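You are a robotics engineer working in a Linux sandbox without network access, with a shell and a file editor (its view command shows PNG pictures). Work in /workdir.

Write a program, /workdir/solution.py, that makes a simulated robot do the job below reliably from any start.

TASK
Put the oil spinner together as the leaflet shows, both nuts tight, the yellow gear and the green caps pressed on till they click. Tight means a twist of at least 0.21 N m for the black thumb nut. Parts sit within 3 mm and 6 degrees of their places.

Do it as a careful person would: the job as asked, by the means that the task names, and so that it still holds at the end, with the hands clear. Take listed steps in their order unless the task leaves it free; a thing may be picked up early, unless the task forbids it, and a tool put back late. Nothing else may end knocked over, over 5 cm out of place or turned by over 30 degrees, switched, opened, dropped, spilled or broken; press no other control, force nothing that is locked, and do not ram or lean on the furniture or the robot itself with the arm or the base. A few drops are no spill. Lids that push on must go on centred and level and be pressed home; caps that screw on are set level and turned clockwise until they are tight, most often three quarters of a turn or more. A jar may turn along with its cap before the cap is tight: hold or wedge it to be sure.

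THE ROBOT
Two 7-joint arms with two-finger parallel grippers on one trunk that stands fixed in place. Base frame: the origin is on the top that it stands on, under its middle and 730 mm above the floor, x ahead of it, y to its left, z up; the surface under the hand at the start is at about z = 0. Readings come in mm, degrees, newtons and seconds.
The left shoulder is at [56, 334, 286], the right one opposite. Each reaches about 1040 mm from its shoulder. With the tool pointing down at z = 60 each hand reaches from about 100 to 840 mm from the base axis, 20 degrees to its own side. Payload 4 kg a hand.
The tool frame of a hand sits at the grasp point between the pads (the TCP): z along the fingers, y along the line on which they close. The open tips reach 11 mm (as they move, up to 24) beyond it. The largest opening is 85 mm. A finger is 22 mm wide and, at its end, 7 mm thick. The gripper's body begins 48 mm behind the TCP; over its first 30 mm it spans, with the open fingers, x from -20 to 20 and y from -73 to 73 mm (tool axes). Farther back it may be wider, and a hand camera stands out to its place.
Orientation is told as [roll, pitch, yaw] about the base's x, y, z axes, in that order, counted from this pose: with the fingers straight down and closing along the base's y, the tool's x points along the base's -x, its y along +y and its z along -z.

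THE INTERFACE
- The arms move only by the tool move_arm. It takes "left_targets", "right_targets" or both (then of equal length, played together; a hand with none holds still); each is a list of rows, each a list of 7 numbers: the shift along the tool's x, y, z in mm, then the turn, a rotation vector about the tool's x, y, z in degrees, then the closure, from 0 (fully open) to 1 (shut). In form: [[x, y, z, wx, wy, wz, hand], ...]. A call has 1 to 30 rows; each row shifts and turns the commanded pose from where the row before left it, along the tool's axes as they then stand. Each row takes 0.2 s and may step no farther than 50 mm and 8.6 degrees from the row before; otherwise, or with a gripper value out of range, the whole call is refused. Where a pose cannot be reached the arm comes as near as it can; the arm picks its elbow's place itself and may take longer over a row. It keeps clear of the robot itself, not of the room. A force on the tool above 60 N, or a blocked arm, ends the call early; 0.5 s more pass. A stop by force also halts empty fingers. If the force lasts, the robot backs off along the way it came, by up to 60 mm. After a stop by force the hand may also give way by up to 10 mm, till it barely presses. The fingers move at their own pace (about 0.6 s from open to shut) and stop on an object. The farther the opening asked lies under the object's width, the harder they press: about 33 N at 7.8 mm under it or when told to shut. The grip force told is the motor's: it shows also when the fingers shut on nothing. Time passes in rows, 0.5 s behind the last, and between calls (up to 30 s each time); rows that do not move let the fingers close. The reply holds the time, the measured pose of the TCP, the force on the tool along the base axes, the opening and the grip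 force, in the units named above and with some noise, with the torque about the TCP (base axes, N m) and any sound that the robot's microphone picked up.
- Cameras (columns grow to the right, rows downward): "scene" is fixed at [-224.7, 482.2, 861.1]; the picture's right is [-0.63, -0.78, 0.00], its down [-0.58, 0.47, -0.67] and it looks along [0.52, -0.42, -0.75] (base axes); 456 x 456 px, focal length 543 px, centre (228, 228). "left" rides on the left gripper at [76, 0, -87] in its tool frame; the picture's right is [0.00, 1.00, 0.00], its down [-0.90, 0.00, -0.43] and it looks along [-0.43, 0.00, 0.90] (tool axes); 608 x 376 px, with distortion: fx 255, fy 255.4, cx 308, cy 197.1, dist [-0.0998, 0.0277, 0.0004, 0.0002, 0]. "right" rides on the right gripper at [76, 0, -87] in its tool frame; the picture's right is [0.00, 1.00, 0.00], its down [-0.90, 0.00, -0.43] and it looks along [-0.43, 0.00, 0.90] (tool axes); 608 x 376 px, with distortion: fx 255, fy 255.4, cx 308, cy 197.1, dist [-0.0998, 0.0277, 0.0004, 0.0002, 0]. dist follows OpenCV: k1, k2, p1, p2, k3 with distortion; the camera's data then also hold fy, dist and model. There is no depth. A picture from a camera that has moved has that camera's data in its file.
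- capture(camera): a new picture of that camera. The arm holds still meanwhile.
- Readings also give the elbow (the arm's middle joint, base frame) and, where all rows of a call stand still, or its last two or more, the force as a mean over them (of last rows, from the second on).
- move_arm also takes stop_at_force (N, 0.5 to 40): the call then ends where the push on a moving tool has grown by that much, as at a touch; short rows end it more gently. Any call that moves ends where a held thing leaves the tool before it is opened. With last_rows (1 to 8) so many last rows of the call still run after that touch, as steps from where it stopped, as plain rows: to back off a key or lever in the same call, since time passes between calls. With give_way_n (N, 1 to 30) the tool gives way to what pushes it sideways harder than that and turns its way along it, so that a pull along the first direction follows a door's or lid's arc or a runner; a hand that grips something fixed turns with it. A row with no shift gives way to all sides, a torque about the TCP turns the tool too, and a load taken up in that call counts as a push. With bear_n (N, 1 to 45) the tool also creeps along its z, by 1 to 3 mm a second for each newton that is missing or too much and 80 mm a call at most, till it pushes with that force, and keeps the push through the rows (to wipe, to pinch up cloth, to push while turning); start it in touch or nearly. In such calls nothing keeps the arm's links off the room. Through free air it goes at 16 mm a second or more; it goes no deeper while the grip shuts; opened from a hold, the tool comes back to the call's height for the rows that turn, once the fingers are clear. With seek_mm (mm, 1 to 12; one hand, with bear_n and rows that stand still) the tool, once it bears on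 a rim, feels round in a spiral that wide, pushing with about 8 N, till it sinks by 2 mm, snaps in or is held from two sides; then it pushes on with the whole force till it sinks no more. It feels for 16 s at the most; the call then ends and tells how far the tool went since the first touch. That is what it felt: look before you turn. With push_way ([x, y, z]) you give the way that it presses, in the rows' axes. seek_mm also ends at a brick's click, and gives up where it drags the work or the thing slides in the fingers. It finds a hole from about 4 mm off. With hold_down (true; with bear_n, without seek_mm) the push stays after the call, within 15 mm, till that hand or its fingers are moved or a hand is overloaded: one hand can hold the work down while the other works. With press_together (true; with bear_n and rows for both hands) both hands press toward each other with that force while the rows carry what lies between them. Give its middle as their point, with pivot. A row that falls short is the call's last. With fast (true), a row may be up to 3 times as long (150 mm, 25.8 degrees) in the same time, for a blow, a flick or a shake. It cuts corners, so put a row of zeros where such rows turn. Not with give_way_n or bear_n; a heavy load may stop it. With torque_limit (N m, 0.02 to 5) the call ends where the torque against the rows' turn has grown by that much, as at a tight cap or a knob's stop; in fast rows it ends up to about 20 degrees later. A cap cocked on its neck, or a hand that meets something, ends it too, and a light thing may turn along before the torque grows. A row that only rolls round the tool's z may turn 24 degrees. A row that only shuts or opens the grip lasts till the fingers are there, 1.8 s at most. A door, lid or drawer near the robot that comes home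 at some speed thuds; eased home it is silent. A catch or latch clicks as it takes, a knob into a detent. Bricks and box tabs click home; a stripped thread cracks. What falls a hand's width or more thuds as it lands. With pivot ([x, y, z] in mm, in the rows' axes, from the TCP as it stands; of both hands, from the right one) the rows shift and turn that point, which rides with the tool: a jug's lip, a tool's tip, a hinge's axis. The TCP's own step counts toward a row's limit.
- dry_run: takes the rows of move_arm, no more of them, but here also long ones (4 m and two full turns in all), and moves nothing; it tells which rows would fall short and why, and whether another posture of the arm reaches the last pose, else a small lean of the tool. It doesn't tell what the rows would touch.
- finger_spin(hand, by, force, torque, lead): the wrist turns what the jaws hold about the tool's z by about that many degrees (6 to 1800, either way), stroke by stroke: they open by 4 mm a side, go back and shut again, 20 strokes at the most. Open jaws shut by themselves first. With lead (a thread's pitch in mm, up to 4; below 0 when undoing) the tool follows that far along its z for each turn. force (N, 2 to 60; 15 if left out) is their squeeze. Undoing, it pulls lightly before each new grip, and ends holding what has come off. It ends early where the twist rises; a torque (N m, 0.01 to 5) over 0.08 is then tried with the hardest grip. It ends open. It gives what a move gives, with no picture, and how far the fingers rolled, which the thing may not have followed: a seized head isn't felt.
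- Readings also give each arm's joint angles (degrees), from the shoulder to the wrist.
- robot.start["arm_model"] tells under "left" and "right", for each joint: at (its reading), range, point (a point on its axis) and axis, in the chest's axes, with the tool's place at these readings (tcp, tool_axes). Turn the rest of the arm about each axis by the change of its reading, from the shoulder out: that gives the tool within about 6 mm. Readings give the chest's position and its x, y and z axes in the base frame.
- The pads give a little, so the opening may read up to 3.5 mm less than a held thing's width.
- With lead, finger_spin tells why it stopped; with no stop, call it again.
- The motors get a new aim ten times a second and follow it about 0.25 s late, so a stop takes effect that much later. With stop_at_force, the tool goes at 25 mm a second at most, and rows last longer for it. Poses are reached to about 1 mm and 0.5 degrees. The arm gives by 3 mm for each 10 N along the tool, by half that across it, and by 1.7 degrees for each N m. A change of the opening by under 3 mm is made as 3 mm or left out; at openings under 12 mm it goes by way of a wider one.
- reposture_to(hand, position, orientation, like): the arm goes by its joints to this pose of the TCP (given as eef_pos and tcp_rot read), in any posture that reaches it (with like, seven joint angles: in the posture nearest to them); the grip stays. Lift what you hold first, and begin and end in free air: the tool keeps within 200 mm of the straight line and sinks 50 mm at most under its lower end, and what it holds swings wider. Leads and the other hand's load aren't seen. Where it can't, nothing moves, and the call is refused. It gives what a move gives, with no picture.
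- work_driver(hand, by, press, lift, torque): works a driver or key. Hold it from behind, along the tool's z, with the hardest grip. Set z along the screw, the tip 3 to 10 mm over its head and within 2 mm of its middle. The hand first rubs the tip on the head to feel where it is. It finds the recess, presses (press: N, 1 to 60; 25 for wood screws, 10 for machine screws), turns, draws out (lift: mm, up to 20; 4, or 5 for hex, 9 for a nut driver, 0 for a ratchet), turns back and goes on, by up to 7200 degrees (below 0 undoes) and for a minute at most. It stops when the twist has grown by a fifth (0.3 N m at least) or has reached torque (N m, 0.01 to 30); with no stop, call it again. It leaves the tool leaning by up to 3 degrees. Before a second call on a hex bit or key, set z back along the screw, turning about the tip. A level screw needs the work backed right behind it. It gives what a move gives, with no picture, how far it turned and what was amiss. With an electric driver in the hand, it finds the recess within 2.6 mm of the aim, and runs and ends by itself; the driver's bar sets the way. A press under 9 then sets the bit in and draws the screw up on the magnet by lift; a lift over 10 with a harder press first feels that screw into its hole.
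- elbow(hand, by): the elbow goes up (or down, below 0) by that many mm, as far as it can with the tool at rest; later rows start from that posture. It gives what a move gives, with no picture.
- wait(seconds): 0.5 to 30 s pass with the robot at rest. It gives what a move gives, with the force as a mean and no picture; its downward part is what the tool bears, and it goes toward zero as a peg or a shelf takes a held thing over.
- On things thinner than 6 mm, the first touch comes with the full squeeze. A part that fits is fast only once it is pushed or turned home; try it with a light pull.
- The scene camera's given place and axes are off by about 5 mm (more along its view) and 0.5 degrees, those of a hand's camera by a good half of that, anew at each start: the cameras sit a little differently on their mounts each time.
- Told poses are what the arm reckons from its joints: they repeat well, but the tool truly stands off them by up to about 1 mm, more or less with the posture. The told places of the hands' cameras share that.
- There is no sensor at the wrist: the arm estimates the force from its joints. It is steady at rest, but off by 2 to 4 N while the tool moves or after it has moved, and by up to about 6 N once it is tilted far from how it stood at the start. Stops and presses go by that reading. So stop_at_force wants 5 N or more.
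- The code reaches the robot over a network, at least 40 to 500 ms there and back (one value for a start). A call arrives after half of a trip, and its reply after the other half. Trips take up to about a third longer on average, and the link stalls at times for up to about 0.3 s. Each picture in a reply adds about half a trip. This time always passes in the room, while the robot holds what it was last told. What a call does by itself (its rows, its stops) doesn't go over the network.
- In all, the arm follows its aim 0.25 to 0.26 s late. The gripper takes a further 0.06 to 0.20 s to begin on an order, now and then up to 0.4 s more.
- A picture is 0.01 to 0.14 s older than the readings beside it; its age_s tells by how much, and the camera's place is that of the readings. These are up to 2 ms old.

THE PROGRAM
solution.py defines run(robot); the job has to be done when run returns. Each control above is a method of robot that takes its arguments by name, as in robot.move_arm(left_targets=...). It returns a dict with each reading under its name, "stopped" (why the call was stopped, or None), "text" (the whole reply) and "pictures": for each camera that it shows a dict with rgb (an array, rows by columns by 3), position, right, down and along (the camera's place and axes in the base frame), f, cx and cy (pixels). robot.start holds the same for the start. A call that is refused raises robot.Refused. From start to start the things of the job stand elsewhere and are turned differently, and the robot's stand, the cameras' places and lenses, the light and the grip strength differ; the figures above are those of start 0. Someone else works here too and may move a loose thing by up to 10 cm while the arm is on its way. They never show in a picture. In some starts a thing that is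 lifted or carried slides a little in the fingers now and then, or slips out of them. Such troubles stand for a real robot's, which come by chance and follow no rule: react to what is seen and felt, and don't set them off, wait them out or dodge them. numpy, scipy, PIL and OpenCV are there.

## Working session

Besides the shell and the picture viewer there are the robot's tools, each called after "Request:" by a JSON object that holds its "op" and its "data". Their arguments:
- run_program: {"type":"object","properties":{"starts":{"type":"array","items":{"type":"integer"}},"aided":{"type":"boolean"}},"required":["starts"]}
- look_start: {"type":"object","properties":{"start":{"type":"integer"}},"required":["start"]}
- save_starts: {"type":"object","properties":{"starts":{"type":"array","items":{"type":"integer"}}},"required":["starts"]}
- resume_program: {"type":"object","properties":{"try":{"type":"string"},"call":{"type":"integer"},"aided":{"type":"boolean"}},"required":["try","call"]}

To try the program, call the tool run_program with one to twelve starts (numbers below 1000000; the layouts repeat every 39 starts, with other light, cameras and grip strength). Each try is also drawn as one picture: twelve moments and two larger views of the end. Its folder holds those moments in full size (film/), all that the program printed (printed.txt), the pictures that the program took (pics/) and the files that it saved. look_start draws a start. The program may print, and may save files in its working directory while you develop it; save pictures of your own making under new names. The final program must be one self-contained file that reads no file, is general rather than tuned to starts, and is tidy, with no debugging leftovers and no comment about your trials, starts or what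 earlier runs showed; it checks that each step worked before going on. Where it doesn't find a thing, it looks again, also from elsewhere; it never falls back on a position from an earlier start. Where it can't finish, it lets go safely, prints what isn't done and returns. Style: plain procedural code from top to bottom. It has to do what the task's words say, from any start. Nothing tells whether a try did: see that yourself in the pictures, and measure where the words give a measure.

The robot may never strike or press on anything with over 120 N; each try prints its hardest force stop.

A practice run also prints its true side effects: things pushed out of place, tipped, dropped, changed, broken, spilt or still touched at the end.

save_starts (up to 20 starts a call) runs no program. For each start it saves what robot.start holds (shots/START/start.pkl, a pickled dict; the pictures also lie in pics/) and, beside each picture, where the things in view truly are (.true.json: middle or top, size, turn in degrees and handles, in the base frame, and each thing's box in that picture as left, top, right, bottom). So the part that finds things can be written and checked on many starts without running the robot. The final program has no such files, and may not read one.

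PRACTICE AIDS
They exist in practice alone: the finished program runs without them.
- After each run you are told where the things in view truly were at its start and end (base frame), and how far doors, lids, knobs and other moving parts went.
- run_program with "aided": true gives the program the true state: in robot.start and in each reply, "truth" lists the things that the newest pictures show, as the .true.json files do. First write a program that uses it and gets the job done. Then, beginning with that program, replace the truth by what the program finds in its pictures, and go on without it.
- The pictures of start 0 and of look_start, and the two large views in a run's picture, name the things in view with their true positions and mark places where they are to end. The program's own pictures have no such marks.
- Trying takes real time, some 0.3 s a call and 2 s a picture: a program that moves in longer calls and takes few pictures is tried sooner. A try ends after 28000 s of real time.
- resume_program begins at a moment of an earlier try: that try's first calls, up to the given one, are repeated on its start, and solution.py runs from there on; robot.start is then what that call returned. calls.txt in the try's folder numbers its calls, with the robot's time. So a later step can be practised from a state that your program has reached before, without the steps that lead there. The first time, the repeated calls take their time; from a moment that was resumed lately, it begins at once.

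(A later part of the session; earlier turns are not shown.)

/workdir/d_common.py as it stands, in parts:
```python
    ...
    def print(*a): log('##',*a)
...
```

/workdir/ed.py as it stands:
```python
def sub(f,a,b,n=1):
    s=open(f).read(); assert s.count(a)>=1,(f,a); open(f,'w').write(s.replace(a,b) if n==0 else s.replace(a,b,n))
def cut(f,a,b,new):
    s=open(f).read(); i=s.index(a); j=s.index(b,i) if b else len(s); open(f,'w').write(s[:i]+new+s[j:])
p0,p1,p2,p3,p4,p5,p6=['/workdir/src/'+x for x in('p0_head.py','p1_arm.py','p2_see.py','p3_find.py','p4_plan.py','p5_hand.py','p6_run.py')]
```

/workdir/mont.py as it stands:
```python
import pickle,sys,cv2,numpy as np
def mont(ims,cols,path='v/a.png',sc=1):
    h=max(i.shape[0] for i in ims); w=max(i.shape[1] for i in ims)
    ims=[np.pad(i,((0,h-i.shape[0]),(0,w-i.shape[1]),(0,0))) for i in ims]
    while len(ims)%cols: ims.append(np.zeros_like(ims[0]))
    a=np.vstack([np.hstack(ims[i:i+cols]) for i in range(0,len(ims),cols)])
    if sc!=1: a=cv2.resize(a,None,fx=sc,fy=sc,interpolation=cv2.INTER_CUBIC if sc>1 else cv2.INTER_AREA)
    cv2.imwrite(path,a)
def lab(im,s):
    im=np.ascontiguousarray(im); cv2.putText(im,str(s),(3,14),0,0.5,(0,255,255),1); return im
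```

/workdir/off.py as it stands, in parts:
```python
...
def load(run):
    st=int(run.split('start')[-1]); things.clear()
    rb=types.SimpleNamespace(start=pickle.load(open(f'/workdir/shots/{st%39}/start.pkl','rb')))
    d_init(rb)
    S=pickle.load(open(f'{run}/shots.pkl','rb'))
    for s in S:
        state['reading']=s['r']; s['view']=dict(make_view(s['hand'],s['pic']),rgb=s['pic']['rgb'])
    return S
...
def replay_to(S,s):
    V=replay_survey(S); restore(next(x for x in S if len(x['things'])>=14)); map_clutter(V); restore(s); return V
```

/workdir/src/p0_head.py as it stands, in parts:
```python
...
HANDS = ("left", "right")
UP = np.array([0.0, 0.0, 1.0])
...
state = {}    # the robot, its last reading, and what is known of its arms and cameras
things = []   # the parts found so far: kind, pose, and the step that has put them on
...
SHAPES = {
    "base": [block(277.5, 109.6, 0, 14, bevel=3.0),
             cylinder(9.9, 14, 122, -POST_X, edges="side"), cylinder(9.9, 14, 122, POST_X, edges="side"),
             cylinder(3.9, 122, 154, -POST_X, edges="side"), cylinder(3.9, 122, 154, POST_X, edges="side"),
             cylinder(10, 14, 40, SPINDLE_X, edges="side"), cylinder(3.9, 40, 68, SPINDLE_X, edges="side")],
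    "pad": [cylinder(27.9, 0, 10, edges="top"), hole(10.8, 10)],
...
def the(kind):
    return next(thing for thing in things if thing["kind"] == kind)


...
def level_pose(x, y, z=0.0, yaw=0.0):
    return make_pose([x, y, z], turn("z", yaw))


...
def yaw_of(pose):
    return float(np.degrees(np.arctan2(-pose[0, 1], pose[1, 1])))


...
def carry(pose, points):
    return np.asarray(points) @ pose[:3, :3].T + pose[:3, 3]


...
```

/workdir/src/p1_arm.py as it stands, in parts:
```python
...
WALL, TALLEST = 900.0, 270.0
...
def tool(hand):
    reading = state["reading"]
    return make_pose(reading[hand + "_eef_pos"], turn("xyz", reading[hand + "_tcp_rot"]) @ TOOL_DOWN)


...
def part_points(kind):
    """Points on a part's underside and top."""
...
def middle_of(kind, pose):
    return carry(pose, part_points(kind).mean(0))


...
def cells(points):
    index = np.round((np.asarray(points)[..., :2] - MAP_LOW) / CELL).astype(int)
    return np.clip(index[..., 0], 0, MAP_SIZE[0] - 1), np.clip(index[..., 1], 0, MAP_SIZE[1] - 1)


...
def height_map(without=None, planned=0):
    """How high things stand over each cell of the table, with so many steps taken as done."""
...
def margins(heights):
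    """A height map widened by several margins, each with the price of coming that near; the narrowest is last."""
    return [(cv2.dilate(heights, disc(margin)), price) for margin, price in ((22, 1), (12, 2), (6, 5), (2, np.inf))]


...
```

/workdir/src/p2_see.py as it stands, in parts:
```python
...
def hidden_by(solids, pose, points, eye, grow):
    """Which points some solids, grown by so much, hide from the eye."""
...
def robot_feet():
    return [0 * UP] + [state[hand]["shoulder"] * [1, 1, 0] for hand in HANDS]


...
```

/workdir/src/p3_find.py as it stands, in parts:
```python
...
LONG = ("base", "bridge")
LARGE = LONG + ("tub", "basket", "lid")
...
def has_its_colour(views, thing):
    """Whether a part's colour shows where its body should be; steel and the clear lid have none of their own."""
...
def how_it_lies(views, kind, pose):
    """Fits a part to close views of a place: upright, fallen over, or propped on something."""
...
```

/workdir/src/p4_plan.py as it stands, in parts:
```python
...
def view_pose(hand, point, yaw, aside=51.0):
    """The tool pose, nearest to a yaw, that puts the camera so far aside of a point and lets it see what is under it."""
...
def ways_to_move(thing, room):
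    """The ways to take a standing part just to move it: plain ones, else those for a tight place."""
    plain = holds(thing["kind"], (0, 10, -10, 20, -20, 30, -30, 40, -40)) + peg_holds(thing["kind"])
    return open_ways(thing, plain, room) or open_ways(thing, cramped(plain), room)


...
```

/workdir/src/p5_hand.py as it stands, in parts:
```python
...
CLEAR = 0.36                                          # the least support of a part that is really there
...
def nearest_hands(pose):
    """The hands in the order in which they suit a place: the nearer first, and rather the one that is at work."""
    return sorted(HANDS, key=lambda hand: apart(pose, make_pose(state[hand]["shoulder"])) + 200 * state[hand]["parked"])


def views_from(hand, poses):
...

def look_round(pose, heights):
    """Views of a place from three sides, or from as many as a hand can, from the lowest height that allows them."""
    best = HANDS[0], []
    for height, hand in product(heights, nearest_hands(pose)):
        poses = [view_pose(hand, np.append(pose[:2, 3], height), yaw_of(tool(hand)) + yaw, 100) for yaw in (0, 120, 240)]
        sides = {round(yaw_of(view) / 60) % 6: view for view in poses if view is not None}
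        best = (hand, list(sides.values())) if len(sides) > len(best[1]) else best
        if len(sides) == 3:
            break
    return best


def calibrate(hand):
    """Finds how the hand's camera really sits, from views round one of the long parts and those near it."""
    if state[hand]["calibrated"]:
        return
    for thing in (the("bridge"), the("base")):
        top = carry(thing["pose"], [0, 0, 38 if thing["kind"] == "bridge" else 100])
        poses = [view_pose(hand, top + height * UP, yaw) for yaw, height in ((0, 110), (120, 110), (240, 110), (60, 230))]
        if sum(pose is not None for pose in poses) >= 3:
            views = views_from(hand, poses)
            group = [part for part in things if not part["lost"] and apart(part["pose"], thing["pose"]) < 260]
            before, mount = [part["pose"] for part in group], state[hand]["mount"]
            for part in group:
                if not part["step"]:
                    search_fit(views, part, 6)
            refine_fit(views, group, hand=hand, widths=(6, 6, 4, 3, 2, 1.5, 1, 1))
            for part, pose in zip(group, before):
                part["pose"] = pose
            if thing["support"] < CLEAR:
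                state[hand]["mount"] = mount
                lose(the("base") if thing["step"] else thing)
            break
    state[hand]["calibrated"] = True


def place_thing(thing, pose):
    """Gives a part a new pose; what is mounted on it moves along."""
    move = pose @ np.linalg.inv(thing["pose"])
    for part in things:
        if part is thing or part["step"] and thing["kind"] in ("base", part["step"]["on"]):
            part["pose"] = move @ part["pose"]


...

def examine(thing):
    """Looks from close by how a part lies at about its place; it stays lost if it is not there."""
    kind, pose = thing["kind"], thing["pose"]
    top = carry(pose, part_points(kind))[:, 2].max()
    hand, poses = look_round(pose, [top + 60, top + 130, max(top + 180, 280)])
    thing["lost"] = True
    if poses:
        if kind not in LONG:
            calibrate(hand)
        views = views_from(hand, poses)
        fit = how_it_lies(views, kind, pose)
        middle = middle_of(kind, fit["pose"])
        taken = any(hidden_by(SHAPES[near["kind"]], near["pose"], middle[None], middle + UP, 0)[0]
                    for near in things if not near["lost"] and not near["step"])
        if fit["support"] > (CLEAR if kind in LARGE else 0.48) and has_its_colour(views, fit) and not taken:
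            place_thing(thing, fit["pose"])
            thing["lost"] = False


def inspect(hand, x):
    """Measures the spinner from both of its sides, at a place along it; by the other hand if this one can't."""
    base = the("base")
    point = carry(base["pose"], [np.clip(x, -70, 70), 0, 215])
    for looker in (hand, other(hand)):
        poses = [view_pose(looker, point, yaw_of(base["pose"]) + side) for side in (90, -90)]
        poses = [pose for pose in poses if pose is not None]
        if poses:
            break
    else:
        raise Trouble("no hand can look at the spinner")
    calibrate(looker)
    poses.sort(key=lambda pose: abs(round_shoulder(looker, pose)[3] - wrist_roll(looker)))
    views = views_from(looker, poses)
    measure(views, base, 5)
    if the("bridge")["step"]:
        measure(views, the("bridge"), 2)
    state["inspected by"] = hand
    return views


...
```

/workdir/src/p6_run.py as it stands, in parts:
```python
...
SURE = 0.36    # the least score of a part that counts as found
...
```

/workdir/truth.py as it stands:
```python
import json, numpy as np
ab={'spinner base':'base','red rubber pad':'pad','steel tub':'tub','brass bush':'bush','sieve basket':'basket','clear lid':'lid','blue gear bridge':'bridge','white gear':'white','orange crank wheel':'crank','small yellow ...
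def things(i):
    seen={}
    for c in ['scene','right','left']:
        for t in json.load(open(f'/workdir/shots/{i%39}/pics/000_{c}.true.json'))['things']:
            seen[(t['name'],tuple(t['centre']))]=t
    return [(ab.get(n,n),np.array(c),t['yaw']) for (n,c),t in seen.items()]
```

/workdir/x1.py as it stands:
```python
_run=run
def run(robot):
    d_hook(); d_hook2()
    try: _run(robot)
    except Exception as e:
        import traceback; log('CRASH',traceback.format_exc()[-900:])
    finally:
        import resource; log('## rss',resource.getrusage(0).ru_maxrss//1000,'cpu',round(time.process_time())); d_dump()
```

Request:
{"op": "run_program", "data": {"starts": [33,34,35,36,37,38], "aided": true}}

```text
start 33: the program ran to its end; ended at 1585 s after 751 calls; force stops 0; side effects: none; picture: runs/035_start33/film.png
truly, at the start (base frame, mm): spinner base middle [296.0, -4.0, 77.0], turned -93.0 degrees; red rubber pad middle [180.0, -50.0, 5.0], turned -136.0 degrees; steel tub middle [239.0, 380.0, 37.0], turned 26.0 degrees; brass bush middle [219.0, -322.0, 5.0], turned 105.0 degrees; sieve basket middle [453.0, 365.0, 50.0], turned -65.0 degrees; clear lid middle [434.0, -251.0, 13.0], turned -99.0 degrees; blue gear bridge middle [418.0, 105.0, 19.0], turned -88.0 degrees; white gear middle [61.0, -208.0, 6.0], turned -28.0 degrees; orange crank wheel middle [320.0, -385.0, 23.0], turned 174.0 degrees; small yellow gear middle [46.0, -80.0, 12.0], turned 58.0 degrees; black thumb nut middle [359.0, 223.0, 8.0], turned -113.0 degrees; black thumb nut middle [185.0, 71.0, 8.0], turned -63.0 degrees; green axle cap middle [506.0, -31.0, 9.0], turned 170.0 degrees; green axle cap middle [499.0, 138.0, 9.0], turned 157.0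 degrees; leaflet middle [634.0, 10.0, 133.0], turned -90.0 degrees; long cream divider middle [470.0, -480.0, 27.0], turned -90.0 degrees
truly, at the end (base frame, mm): spinner base middle [296.0, -4.0, 77.0], turned -93.0 degrees; steel tub middle [297.0, 25.0, 61.0], turned -78.0 degrees; sieve basket middle [297.0, 25.0, 100.0], turned -113.0 degrees; clear lid middle [298.0, 25.0, 105.0], turned -83.0 degrees; blue gear bridge middle [296.0, -4.0, 141.0], turned -92.0 degrees; white gear middle [296.0, -6.0, 140.0], turned 105.0 degrees; orange crank wheel middle [294.0, -55.0, 157.0], turned -92.0 degrees; small yellow gear middle [297.0, 25.0, 147.0], turned 68.0 degrees; black thumb nut middle [290.0, -124.0, 142.0], turned 169.0 degrees; black thumb nut middle [302.0, 117.0, 142.0], turned -116.0 degrees; green axle cap middle [296.0, -5.0, 156.0], turned 93.0 degrees; green axle cap middle [294.0, -55.0, 156.0], turned 66.0 degrees

start 34: the program ran to its end; ended at 1659 s after 768 calls; force stops 0; side effects: none; picture: runs/035_start34/film.png
truly, at the start (base frame, mm): spinner base middle [304.0, -14.0, 77.0], turned 86.0 degrees; red rubber pad middle [167.0, 95.0, 5.0], turned 128.0 degrees; steel tub middle [244.0, 347.0, 37.0], turned 57.0 degrees; brass bush middle [502.0, -91.0, 5.0], turned -9.0 degrees; sieve basket middle [464.0, 345.0, 50.0], turned -22.0 degrees; clear lid middle [329.0, -299.0, 13.0], turned -62.0 degrees; blue gear bridge middle [405.0, 11.0, 19.0], turned -90.0 degrees; white gear middle [121.0, -55.0, 6.0], turned 0.0 degrees; orange crank wheel middle [76.0, -167.0, 23.0], turned -19.0 degrees; small yellow gear middle [474.0, 34.0, 12.0], turned 27.0 degrees; black thumb nut middle [353.0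, 172.0, 8.0], turned 30.0 degrees; black thumb nut middle [478.0, 208.0, 8.0], turned -144.0 degrees; green axle cap middle [171.0, -118.0, 9.0], turned -110.0 degrees; green axle cap middle [458.0, -90.0, 9.0], turned 47.0 degrees; leaflet middle [634.0, 10.0, 133.0], turned -90.0 degrees; long cream divider middle [470.0, -480.0, 27.0], turned -90.0 degrees
truly, at the end (base frame, mm): spinner base middle [303.0, -13.0, 77.0], turned 86.0 degrees; steel tub middle [302.0, -42.0, 61.0], turned 64.0 degrees; sieve basket middle [301.0, -42.0, 100.0], turned -93.0 degrees; clear lid middle [302.0, -42.0, 105.0], turned -77.0 degrees; blue gear bridge middle [302.0, -13.0, 141.0], turned 86.0 degrees; white gear middle [302.0, -12.0, 140.0], turned -19.0 degrees; orange crank wheel middle [305.0, 38.0, 157.0], turned 86.0 degrees; small yellow gear middle [301.0, -42.0, 147.0], turned 115.0 degrees; black thumb nut middle [311.0, 107.0, 142.0], turned -52.0 degrees; black thumb nut middle [295.0, -134.0, 142.0], turned -78.0 degrees; green axle cap middle [302.0, -12.0, 156.0], turned -59.0 degrees; green axle cap middle [306.0, 38.0, 156.0], turned 15.0 degrees

start 35: the program ran to its end; ended at 1359 s after 633 calls; force stops 0; side effects: none; picture: runs/035_start35/film.png
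truly, at the start (base frame, mm): spinner base middle [226.0, 16.0, 77.0], turned 2.0 degrees; red rubber pad middle [58.0, -184.0, 5.0], turned -56.0 degrees; steel tub middle [235.0, 296.0, 37.0], turned -113.0 degrees; brass bush middle [96.0, -93.0, 5.0], turned -160.0 degrees; sieve basket middle [435.0, 351.0, 50.0], turned -10.0 degrees; clear lid middle [433.0, -203.0, 13.0], turned -98.0 degrees; blue gear bridge middle [451.0, 43.0, 19.0], turned -86.0 degrees; white gear middle [292.0, -281.0, 6.0], turned 118.0 degrees; orange crank wheel middle [249.0, -154.0, 23.0], turned -76.0 degrees; small yellow gear middle [285.0, -355.0, 12.0], turned 174.0 degrees; black thumb nut middle [217.0, 149.0, 8.0], turned -73.0 degrees; black thumb nut middle [445.0, 238.0, 8.0], turned -180.0 degrees; green axle cap middle [349.0, 172.0, 9.0], turned 42.0 degrees; green axle cap middle [326.0, -98.0, 9.0], turned 166.0 degrees; leaflet middle [630.0, 32.0, 133.0], turned -91.0 degrees; pink fried cracker middle [346.0, -480.0, 38.0], turned -90.0 degrees
truly, at the end (base frame, mm): spinner base middle [226.0, 15.0, 77.0], turned 2.0 degrees; steel tub middle [197.0, 15.0, 61.0], turned -127.0 degrees; sieve basket middle [197.0, 15.0, 100.0], turned -83.0 degrees; clear lid middle [197.0, 15.0, 105.0], turned -111.0 degrees; blue gear bridge middle [227.0, 15.0, 141.0], turned 1.0 degrees; white gear middle [228.0, 16.0, 140.0], turned -165.0 degrees; orange crank wheel middle [278.0, 16.0, 157.0], turned 1.0 degrees; small yellow gear middle [197.0, 15.0, 147.0], turned -136.0 degrees; black thumb nut middle [105.0, 12.0, 142.0], turned -143.0 degrees; black thumb nut middle [347.0, 19.0, 142.0], turned 139.0 degrees; green axle cap middle [228.0, 15.0, 156.0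], turned 55.0 degrees; green axle cap middle [278.0, 16.0, 156.0], turned -133.0 degrees

start 36: the program ran to its end; ended at 1441 s after 667 calls; force stops 0; side effects: none; picture: runs/035_start36/film.png
truly, at the start (base frame, mm): spinner base middle [305.0, 101.0, 77.0], turned -91.0 degrees; red rubber pad middle [160.0, 226.0, 5.0], turned -64.0 degrees; steel tub middle [211.0, 488.0, 37.0], turned 17.0 degrees; brass bush middle [445.0, -41.0, 5.0], turned -89.0 degrees; sieve basket middle [525.0, 454.0, 50.0], turned 157.0 degrees; clear lid middle [472.0, -207.0, 13.0], turned -3.0 degrees; blue gear bridge middle [420.0, 127.0, 19.0], turned -92.0 degrees; white gear middle [175.0, 11.0, 6.0], turned 58.0 degrees; orange crank wheel middle [289.0, -125.0, 23.0], turned -138.0 degrees; small yellow gear middle [283.0, -292.0, 12.0], turned 104.0 degrees; black thumb nut middle [170.0, 307.0, 8.0], turned 179.0 degrees; black thumb nut middle [483.0, 142.0, 8.0], turned 57.0 degrees; green axle cap middle [425.0, 336.0, 9.0], turned 117.0 degrees; green axle cap middle [364.0, -70.0, 9.0], turned -159.0 degrees; leaflet middle [634.0, 110.0, 133.0], turned -90.0 degrees; short brown divider middle [432.0, -380.0, 27.0], turned -90.0 degrees
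truly, at the end (base frame, mm): spinner base middle [305.0, 101.0, 77.0], turned -91.0 degrees; steel tub middle [306.0, 129.0, 61.0], turned -120.0 degrees; sieve basket middle [306.0, 130.0, 100.0], turned 95.0 degrees; clear lid middle [306.0, 130.0, 105.0], turned 11.0 degrees; blue gear bridge middle [305.0, 100.0, 141.0], turned -92.0 degrees; white gear middle [305.0, 99.0, 140.0], turned 41.0 degrees; orange crank wheel middle [303.0, 49.0, 157.0], turned -91.0 degrees; small yellow gear middle [306.0, 130.0, 147.0], turned -62.0 degrees; black thumb nut middle [302.0, -20.0, 142.0], turned -104.0 degrees; black thumb nut middle [308.0, 222.0, 142.0], turned -167.0 degrees; green axle cap middle [305.0, 99.0, 156.0], turned 35.0 degrees; green axle cap middle [303.0, 49.0, 156.0], turned -166.0 degrees

start 37: the program ran to its end; ended at 1431 s after 674 calls; force stops 0; side effects: none; picture: runs/035_start37/film.png
truly, at the start (base frame, mm): spinner base middle [315.0, -103.0, 77.0], turned -90.0 degrees; red rubber pad middle [212.0, -443.0, 5.0], turned -10.0 degrees; steel tub middle [248.0, 152.0, 37.0], turned 143.0 degrees; brass bush middle [174.0, -39.0, 5.0], turned -150.0 degrees; sieve basket middle [434.0, 207.0, 50.0], turned -78.0 degrees; clear lid middle [423.0, -379.0, 13.0], turned -92.0 degrees; blue gear bridge middle [405.0, -89.0, 19.0], turned -90.0 degrees; white gear middle [496.0, -135.0, 6.0], turned -112.0 degrees; orange crank wheel middle [272.0, -330.0, 23.0], turned -12.0 degrees; small yellow gear middle [163.0, -184.0, 12.0], turned -73.0 degrees; black thumb nut middle [498.0, -1.0, 8.0], turned -118.0 degrees; black thumb nut middle [469.0, -233.0, 8.0], turned -58.0 degrees; green axle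 cap middle [535.0, 190.0, 9.0], turned 159.0 degrees; green axle cap middle [533.0, -401.0, 9.0], turned -91.0 degrees; leaflet middle [634.0, -90.0, 133.0], turned -90.0 degrees; short brown divider middle [432.0, -580.0, 27.0], turned -90.0 degrees
truly, at the end (base frame, mm): spinner base middle [315.0, -103.0, 77.0], turned -90.0 degrees; steel tub middle [316.0, -74.0, 61.0], turned 109.0 degrees; sieve basket middle [314.0, -73.0, 100.0], turned -92.0 degrees; clear lid middle [314.0, -73.0, 105.0], turned -32.0 degrees; blue gear bridge middle [314.0, -102.0, 141.0], turned -90.0 degrees; white gear middle [314.0, -103.0, 140.0], turned -37.0 degrees; orange crank wheel middle [314.0, -153.0, 157.0], turned -89.0 degrees; small yellow gear middle [314.0, -73.0, 147.0], turned -73.0 degrees; black thumb nut middle [314.0, 18.0, 142.0], turned -2.0 degrees; black thumb nut middle [315.0, -224.0, 142.0], turned 23.0 degrees; green axle cap middle [314.0, -103.0, 156.0], turned -178.0 degrees; green axle cap middle [314.0, -153.0, 156.0], turned 6.0 degrees

start 38: the program ran to its end; ended at 2146 s after 926 calls; force stops 0; side effects: none; picture: runs/035_start38/film.png
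truly, at the start (base frame, mm): spinner base middle [263.0, -5.0, 77.0], turned -83.0 degrees; red rubber pad middle [170.0, -276.0, 5.0], turned 70.0 degrees; steel tub middle [205.0, 308.0, 37.0], turned 85.0 degrees; brass bush middle [314.0, -294.0, 5.0], turned -55.0 degrees; sieve basket middle [389.0, 382.0, 50.0], turned 83.0 degrees; clear lid middle [445.0, -260.0, 13.0], turned -90.0 degrees; blue gear bridge middle [401.0, -37.0, 19.0], turned 81.0 degrees; white gear middle [222.0, -390.0, 6.0], turned -78.0 degrees; orange crank wheel middle [79.0, -166.0, 23.0], turned 68.0 degrees; small yellow gear middle [482.0, -25.0, 12.0], turned 113.0 degrees; black thumb nut middle [390.0, 150.0, 8.0], turned 104.0 degrees; black thumb nut middle [402.0, 229.0, 8.0], turned -134.0 degrees; green axle cap middle [484.0, 88.0, 9.0], turned -63.0 degrees; green axle cap middle [256.0, 201.0, 9.0], turned 23.0 degrees; leaflet middle [634.0, 10.0, 133.0], turned -90.0 degrees; short brown divider middle [432.0, -480.0, 27.0], turned -90.0 degrees
truly, at the end (base frame, mm): spinner base middle [263.0, -5.0, 77.0], turned -83.0 degrees; steel tub middle [259.0, 23.0, 61.0], turned 61.0 degrees; sieve basket middle [259.0, 24.0, 100.0], turned 14.0 degrees; clear lid middle [259.0, 23.0, 105.0], turned -76.0 degrees; blue gear bridge middle [262.0, -4.0, 141.0], turned -83.0 degrees; white gear middle [263.0, -5.0, 140.0], turned 79.0 degrees; orange crank wheel middle [69.0, -235.0, 23.0], turned 62.0 degrees; small yellow gear middle [259.0, 24.0, 147.0], turned 109.0 degrees; black thumb nut middle [277.0, -125.0, 142.0], turned 21.0 degrees; black thumb nut middle [248.0, 116.0, 142.0], turned 166.0 degrees; green axle cap middle [484.0, 88.0, 9.0], turned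 -63.0 degrees; green axle cap middle [256.0, 201.0, 9.0], turned 23.0 degrees
```

```bash
cd /workdir && R=$(ls runs | tail -1 | cut -c1-3); python3 rep.py $R | cut -c1-180 | awk '/=====/{n=0} {n++; if(n<30) print}'
```

```text
===== 035_start33
   30 ## steel tub: the steel tub is not where it was
   31 LOCATE tub 0.78 [307.0, 354.0, 0.0] 0 [([306.0, 355.0], 0.0, 29.0, 0)] [0.16, 0.14]
   32 ## LIES tub 3 lean 0 sup 0.62 ev 92 col -1.00 [306.0, 355.0, 0.0] [([306.0, 355.0], 0.0, 29.0, 0)]
   147 ## yellow gear: the yellow gear is not home
   149 yellow 534 t1239 set_fingers/make_fast l [323.6, 25.8, 214.7] op 0.0 18.0  
   150 yellow 541 t1253 lower/make_fast l [298.6, 25.1, 183.0] op 0.0 18.1  
   151 yellow 542 t1258 lower/make_fast l [299.3, 23.5, 181.7] op 0.0 17.8  ['heard: snap', 'stopped in row 19 (left hand): FORCE']
   176 INSPECT right [([296.2, -2.0], -92.85, 0.5), ([296.4, -4.3], -92.52, 0.64)]
   186 INSPECT right [([296.0, -1.7], -92.85, 0.5), ([296.3, -3.9], -92.57, 0.62)]
   207 INSPECT right [([295.9, -3.1], -92.76, 0.49), ([296.2, -3.9], -92.57, 0.64)]
   220 INSPECT right [([296.0, -2.0], -92.83, 0.5), ([296.3, -4.0], -92.54, 0.66)]
   222 ## The oil spinner is together.
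   223 ## rss 417 cpu 67
   pad:r0 tub:r0 tub:l0 bus:l0 bas:l0 lid:l0 bri:l6 nut:l1 nut:l0 yel:l8/t20 yel:l0 whi:l1 cra:r10 cra:r0 cap:r5/t10 cap:r1 cap:r5
===== 035_start34
   34 tub 161 t310 follow/travel r [260.0, 57.1, 157.4] op 0.0 31.2 z=81.3 ['stopped in row 15 (right hand): the held thing left the tool; the commanded pose is now the measured on
   35 ## steel tub: the right hand did not arrive (stopped in row 15 (right hand): the held thing left the tool; the commanded pose is now the measured one)
   37 LOCATE tub 0.64 [209.0, 160.0, 0.0] 0 [([213.0, 157.0], -2.0, 56.0, 7)] [0.12, 0.1]
   38 ## LIES tub 3 lean 0 sup 0.43 ev -1 col -1.00 [209.0, 159.0, 0.0] [([213.0, 157.0], -2.0, 56.0, 7)]
   45 hold tub:l0 true [1.1, 0.0, -0.8] 6 used [0.0, 0.0, 0.0] sup 0.19
   46 ## steel tub: the steel tub has shifted in the fingers
   50 LOCATE tub 0.81 [156.0, 131.0, 0.0] 0 [([156.0, 131.0], 0.0, 30.0, 0)] [0.17, 0.08]
   51 ## LIES tub 3 lean 0 sup 0.67 ev 118 col -1.00 [155.0, 131.0, 0.0] [([156.0, 131.0], 0.0, 30.0, 0)]
   108 ## gear bridge: the gear bridge is not where it was
   109 LOCATE bridge 0.78 [430.0, 60.0, -0.0] -89 [([431.0, 59.0], 0.0, -89.0, 0)] [0.23, 0.11]
   110 ## LIES bridge 3 lean 0 sup 0.71 ev 193 col 0.95 [430.0, 60.0, -0.0] [([431.0, 59.0], 0.0, -89.0, 0)]
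   160 hold yel:l1 true [-1.2, 0.8, 0.1] 1 used [0.0, 0.0, 0.0] sup 0.44
   218 ## The oil spinner is together.
   219 ## rss 436 cpu 72
   pad:r0 tub:r0 tub:l0 tub:l0 bus:l6/t8 bas:l0 lid:l0 bri:l14 bri:l7 nut:l1 nut:l8 yel:l1 whi:l3/t8 cra:l0 cap:l1 cap:l1
===== 035_start35
   34 hold tub:r0 true [3.1, 1.6, 1.0] 0 used [0.0, 0.0, 0.0] sup 0.45
   36 hold tub:r0 true [3.2, 1.4, 1.5] 1 used [0.0, 0.0, 0.0] sup 0.61
   187 ## The oil spinner is together.
   188 ## rss 419 cpu 54
   pad:l1 tub:r0 bus:l4 bas:l0 lid:l0 bri:l3 nut:r1 nut:r0 yel:l3 whi:l0 cra:l0 cap:l1 cap:l1
===== 035_start36
   28 hold pad:r0 true [0.2, 0.3, 0.4] 0 used [-1.7, 0.3, 2.7] sup 0.56
   30 hold pad:r0 true [2.4, -0.2, -2.6] 0 used [0.0, 0.0, 0.0] sup 0.59
   202 ## The oil spinner is together.
   203 ## rss 484 cpu 60
   bri:r1 pad:r0 tub:l1 bus:l0 bas:l0 lid:l0 bri:l1 nut:l1 nut:r4/t10 nut:r1 yel:l3 whi:l0 cra:l0 cap:l1 cap:l9
===== 035_start37
   22 ## LIES bridge 3 lean 0 sup 0.39 ev -25 col 0.96 [352.0, 323.0, 0.0] [([348.0, 326.0], 0.0, -180.0, 0)]
   28 hold pad:r9/t20 true [-1.4, -0.7, 0.7] 0 used [-2.0, 0.1, 2.2] sup 0.58
   39 hold pad:r0 true [-0.6, -0.7, -0.4] 0 used [-1.8, 0.1, 2.7] sup 0.6
   104 hold bri:l1 true [-0.1, -0.1, 3.8] 0 used [0.0, 0.0, 0.0] sup 0.73
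   206 ## The oil spinner is together.
   207 ## rss 468 cpu 58
   bri:r6 pad:r9/t20 pad:r0 tub:r0 bus:r0 bas:r0 lid:r0 bri:l1 nut:l4 nut:l1 yel:l0 whi:l4 cra:l1 cap:l2 cap:r2
===== 035_start38
   132 yellow 450 t1199 follow/travel l [366.2, -67.5, 168.9] op 10.8 0.0 z=140.2 ['heard: thud', 'stopped in row 15 (left hand): the held thing left the tool; the commanded pose i
   133 ## yellow gear: the left hand did not arrive (stopped in row 15 (left hand): the held thing left the tool; the commanded pose is now the measured one)
   135 LOCATE yellow 0.73 [381.0, -81.0, -0.0] 0 [([381.0, -82.0], 0.0, -172.0, 0)] [0.11, 0.1]
   136 ## LIES yellow 3 lean 0 sup 0.58 ev 37 col 1.00 [382.0, -82.0, -0.0] [([381.0, -82.0], 0.0, -172.0, 0)]
   165 ## crank wheel: the crank wheel is not where it was
   166 LOCATE crank 0.73 [70.0, -235.0, -0.0] 61 [([69.0, -235.0], 0.0, 62.0, 0)] [0.06, 0.05]
   167 LOCATE crank 0.71 [70.0, -234.0, -0.0] 61 [([69.0, -235.0], 0.0, 62.0, 0)] [0.07, 0.06]
   168 ## LIES crank 3 lean 148 sup 0.31 ev -29 col 0.03 [570.0, 189.0, 54.0] [([69.0, -235.0], 0.0, 62.0, 0)]
   169 ## LIES crank 2 lean 148 sup 0.23 ev -27 col 0.31 [122.0, -229.0, 54.0] [([69.0, -235.0], 0.0, 62.0, 0)]
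   170 ## crank wheel: the crank wheel cannot be found
   171 LOCATE crank 0.73 [69.0, -235.0, -0.0] 61 [([69.0, -235.0], 0.0, 62.0, 0)] [0.06, 0.06]
   172 LOCATE crank 0.64 [70.0, -234.0, -0.0] 61 [([69.0, -235.0], 0.0, 62.0, 0)] [0.1, 0.06]
   173 ## LIES crank 3 lean 90 sup 0.46 ev 10 col 0.60 [341.0, -491.0, 33.0] [([69.0, -235.0], 0.0, 62.0, 0)]
   174 ## LIES crank 2 lean 148 sup 0.24 ev -24 col 0.34 [121.0, -228.0, 54.0] [([69.0, -235.0], 0.0, 62.0, 0)]
   175 ## crank wheel: the crank wheel cannot be found
   176 LOCATE crank 0.73 [69.0, -235.0, -0.0] 61 [([69.0, -235.0], 0.0, 62.0, 0)] [0.06, 0.06]
   177 LOCATE crank 0.67 [70.0, -234.0, -0.0] 61 [([69.0, -235.0], 0.0, 62.0, 0)] [0.07, 0.06]
   178 ## LIES crank 3 lean 148 sup 0.30 ev -29 col 0.02 [570.0, 191.0, 54.0] [([69.0, -235.0], 0.0, 62.0, 0)]
   179 ## LIES crank 2 lean 148 sup 0.19 ev -33 col 0.26 [123.0, -231.0, 54.0] [([69.0, -235.0], 0.0, 62.0, 0)]
   180 ## crank wheel: the crank wheel cannot be found
   181 LOCATE crank 0.73 [70.0, -235.0, -0.0] 61 [([69.0, -235.0], 0.0, 62.0, 0)] [0.06, 0.05]
   182 LOCATE crank 0.70 [70.0, -234.0, -0.0] 61 [([69.0, -235.0], 0.0, 62.0, 0)] [0.11, 0.06]
   183 ## LIES crank 3 lean 148 sup 0.52 ev 22 col 0.48 [329.0, -493.0, 54.0] [([69.0, -235.0], 0.0, 62.0, 0)]
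   185 ## crank wheel: no hand can take the crank wheel
   187 ## crank wheel: no hand can take the crank wheel
   189 ## crank wheel: no hand can take the crank wheel
   191 ## crank wheel: no hand can take the crank wheel
   192 ## Not put on: crank wheel, green cap, green cap
```

```bash
cd /workdir && cat > t14.py <<'E'
# where round the robot's feet can a part be seen and taken?
from off import *
import time
S=load('runs/035_start38'); V=replay_to(S,S[30]); del S
base=the('base'); base['pose']=level_pose(400,0,0,90)
kind=sys.argv[1]; t=the(kind); things[:]=[base,t]; t['step']=None; t['lost']=False; r=SHAPES[kind][0]['r']
state['clutter'][state['clutter']<WALL]=0
print(kind,state['right']['shoulder'],state['right']['links'])
for x in (180,150,120,90,60,30,0):
    row=''
    for y in range(-120,-541,-35):
        if min(np.hypot(x-f[0],y-f[1]) for f in robot_feet())<48+r: row+='  # '; continue
        t['pose']=level_pose(x,y,0,60); top=part_points(kind)[:,2].max()
        n=len(look_round(t['pose'],[top + 60, top + 130, max(top + 180, 280)])[1])
        w=ways_to_move(t,margins(height_map(t))); row+=f' {n}{w[0]["hand"][0] if w else "-"}{"c" if w and w[0]["slack"] else " "}'
    print('%4d'%x,row,flush=True)
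E
time (OMP_NUM_THREADS=1 timeout 560 python3 t14.py crank > v/c.txt & OMP_NUM_THREADS=1 timeout 560 python3 t14.py cap > v/d.txt; wait); cat v/c.txt v/d.txt
```

```text
crank [  60.1 -330.   285.8] [np.float64(420.8408012538708), np.float64(314.52931500895113), np.float64(309.50042003202515)]
 180  3l  3l  3l  3l  2l  2l  2l  2l  2l  3l  3l  3r  3r 
 150  3l  3l  3l  3l  2l  0l  0-  0l  0r  1r  3r  3r  3r 
 120  3l  3l  3l  3l  0r   #   #   #  0r  0r  3r  3r  3r 
  90  3l  3l  3l  3l   #   #   #   #   #  0r  2r  3r  3r 
  60  3l  3l  3l  2l   #   #   #   #   #  0r  2r  3r  3r 
  30  2l  2l  2l  1l   #   #   #   #   #  0r  2r  3r  2r 
   0  2l  2l  2l  0l  0r   #   #   #  0rc 0r  0r  2r  2r 
cap [  60.1 -330.   285.8] [np.float64(420.8408012538708), np.float64(314.52931500895113), np.float64(309.50042003202515)]
 180  3l  3l  3l  3l  2l  2l  2l  2l  0l  0l  3r  3r  3r 
 150  3l  3l  3l  3l  2l  0l  0l  0l  0r  0l  0l  3r  3r 
 120  3l  3l  3l  3l  0l  0l  0-  0r  0r  0r  0r  3r  3r 
  90  3l  3l  3l  3l  0l   #   #   #  0r  0r  0r  2r  3r 
  60  3l  3l  3l  2l  0r   #   #   #  0r  0r  0r  2r  3r 
  30  2l  2l  2l  1l  0l   #   #   #  0r  0r  0r  2r  2r 
   0  2l  2l  2l  0l  0l  0-  0-  0-  0r  0r  0r  1r  2r 
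real	3m5.800s
user	4m57.911s
sys	0m1.490s
```

```bash
cd /workdir && python3 - <<'E'
from ed import *
cut(p5,'def look_round(','def calibrate(','''def look_round(pose, heights):
    """Views of a place from three sides, or as many as a hand can: as low and as steep as there is room for."""
    best, stands = (HANDS[0], []), [(height, 100) for height in heights]
    stands += [(height, 0.7 * (height + 60 - pose[2, 3])) for height in heights[-2:]]
    for (height, aside), hand in product(stands, nearest_hands(pose)):
        poses = [view_pose(hand, np.append(pose[:2, 3], height), yaw_of(tool(hand)) + yaw, aside) for yaw in (0, 120, 240)]
        sides = {round(yaw_of(view) / 60) % 6: view for view in poses if view is not None}
        best = (hand, list(sides.values())) if len(sides) > len(best[1]) + (aside > 100 and len(best[1]) > 1) else best
        if len(sides) == 3:
            break
    return best


''')
cut(p5,'def examine(','def inspect(','''def examine(thing, sure=False):
    """Looks from close by how a part lies at about its place; it is lost if it is not there, or unseen and unsure."""
    kind, pose = thing["kind"], thing["pose"]
    top = carry(pose, part_points(kind))[:, 2].max()
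    hand, poses = look_round(pose, [top + 60, top + 130, max(top + 180, 280)])
    thing["lost"] = bool(poses) or not sure
    if poses:
        if kind not in LONG:
            calibrate(hand)
        views = views_from(hand, poses)
        fit = how_it_lies(views, kind, pose)
        middle = middle_of(kind, fit["pose"])
        taken = any(hidden_by(SHAPES[near["kind"]], near["pose"], middle[None], middle + UP, 0)[0]
                    for near in things if not near["lost"] and not near["step"])
        least = (CLEAR if kind in LARGE else 0.48) + 0.12 * (state["clutter"][cells(middle)] > 0 and not sure)
        if fit["support"] > least and has_its_colour(views, fit) and not taken:
            place_thing(thing, fit["pose"])
            thing["lost"] = False


''')
sub(p6,'''                examine(thing)
        if thing["lost"]:''','''                examine(thing, score > SURE)
        if thing["lost"]:''') if 'examine(thing)\n        if thing["lost"]:' in open(p6).read() else sub(p4,'''                examine(thing)
        if thing["lost"]:''','''                examine(thing, score > SURE)
        if thing["lost"]:''')
E
grep -n "examine(" src/*.py; time (OMP_NUM_THREADS=1 timeout 560 python3 t14.py crank > v/c.txt & OMP_NUM_THREADS=1 timeout 560 python3 t14.py cap > v/d.txt; wait); cat v/c.txt v/d.txt
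```

```text
src/p5_hand.py:87:def examine(thing, sure=False):
src/p5_hand.py:244:        examine(thing)
src/p6_run.py:52:                examine(thing, score > SURE)
crank [  60.1 -330.   285.8] [np.float64(420.8408012538708), np.float64(314.52931500895113), np.float64(309.50042003202515)]
 180  3l  3l  3l  3l  2l  2l  2l  2l  2l  3l  3l  3r  3r 
 150  3l  3l  3l  3l  2l  2l  2-  2l  3r  3r  3r  3r  3r 
 120  3l  3l  3l  3l  2r   #   #   #  3r  3r  3r  3r  3r 
  90  3l  3l  3l  3l   #   #   #   #   #  3r  2r  3r  3r 
  60  3l  3l  3l  2l   #   #   #   #   #  2r  2r  3r  3r 
  30  2l  2l  2l  2l   #   #   #   #   #  2r  2r  3r  2r 
   0  2l  2l  2l  2l  2r   #   #   #  1rc 1r  2r  2r  2r 
cap [  60.1 -330.   285.8] [np.float64(420.8408012538708), np.float64(314.52931500895113), np.float64(309.50042003202515)]
 180  3l  3l  3l  3l  2l  2l  2l  2l  2l  3l  3r  3r  3r 
 150  3l  3l  3l  3l  2l  2l  2l  2l  3r  3l  3l  3r  3r 
 120  3l  3l  3l  3l  3l  2l  2-  3r  3r  3r  3r  3r  3r 
  90  3l  3l  3l  3l  3l   #   #   #  3r  3r  2r  2r  3r 
  60  3l  3l  3l  2l  2r   #   #   #  2r  3r  2r  2r  3r 
  30  2l  2l  2l  2l  2l   #   #   #  1r  1r  2r  2r  2r 
   0  2l  2l  2l  2l  2l  2-  1-  0-  1r  1r  2r  2r  2r 
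real	3m25.081s
user	5m48.793s
sys	0m1.327s
```

```bash
cd /workdir && ls && cat mk.sh && wc -l src/*.py && ./mk.sh x1.py && ls runs | tail -3
```

```text
__pycache__
ana.py
cam.py
col.py
d_common.py
dbg.py
det.py
dist.py
ed.py
mk.sh
mont.py
off.py
pics
reg.py
rep.py
runs
shots
sim.py
simall.sh
solution.py
src
src_old2
src_old3
src_old4
st.py
start0
t1.py
t10.py
t11.py
t12.py
t13.py
t14.py
t2.py
t3.py
t4.py
t5.py
t6.py
t7.py
t8.py
t9.py
tab.py
tab2.py
tab3.py
truth.py
tune.py
v
vw.py
x1.py
x2.py
x3.py
x4.py
x5.py
x_lib.py
#!/bin/sh
cd /workdir && cat src/p*.py d_common.py $1 > solution.py && python3 -m py_compile solution.py
  146 src/p0_head.py
  419 src/p1_arm.py
  246 src/p2_see.py
  314 src/p3_find.py
  192 src/p4_plan.py
  406 src/p5_hand.py
  118 src/p6_run.py
 1841 total
035_start36
035_start37
035_start38
```

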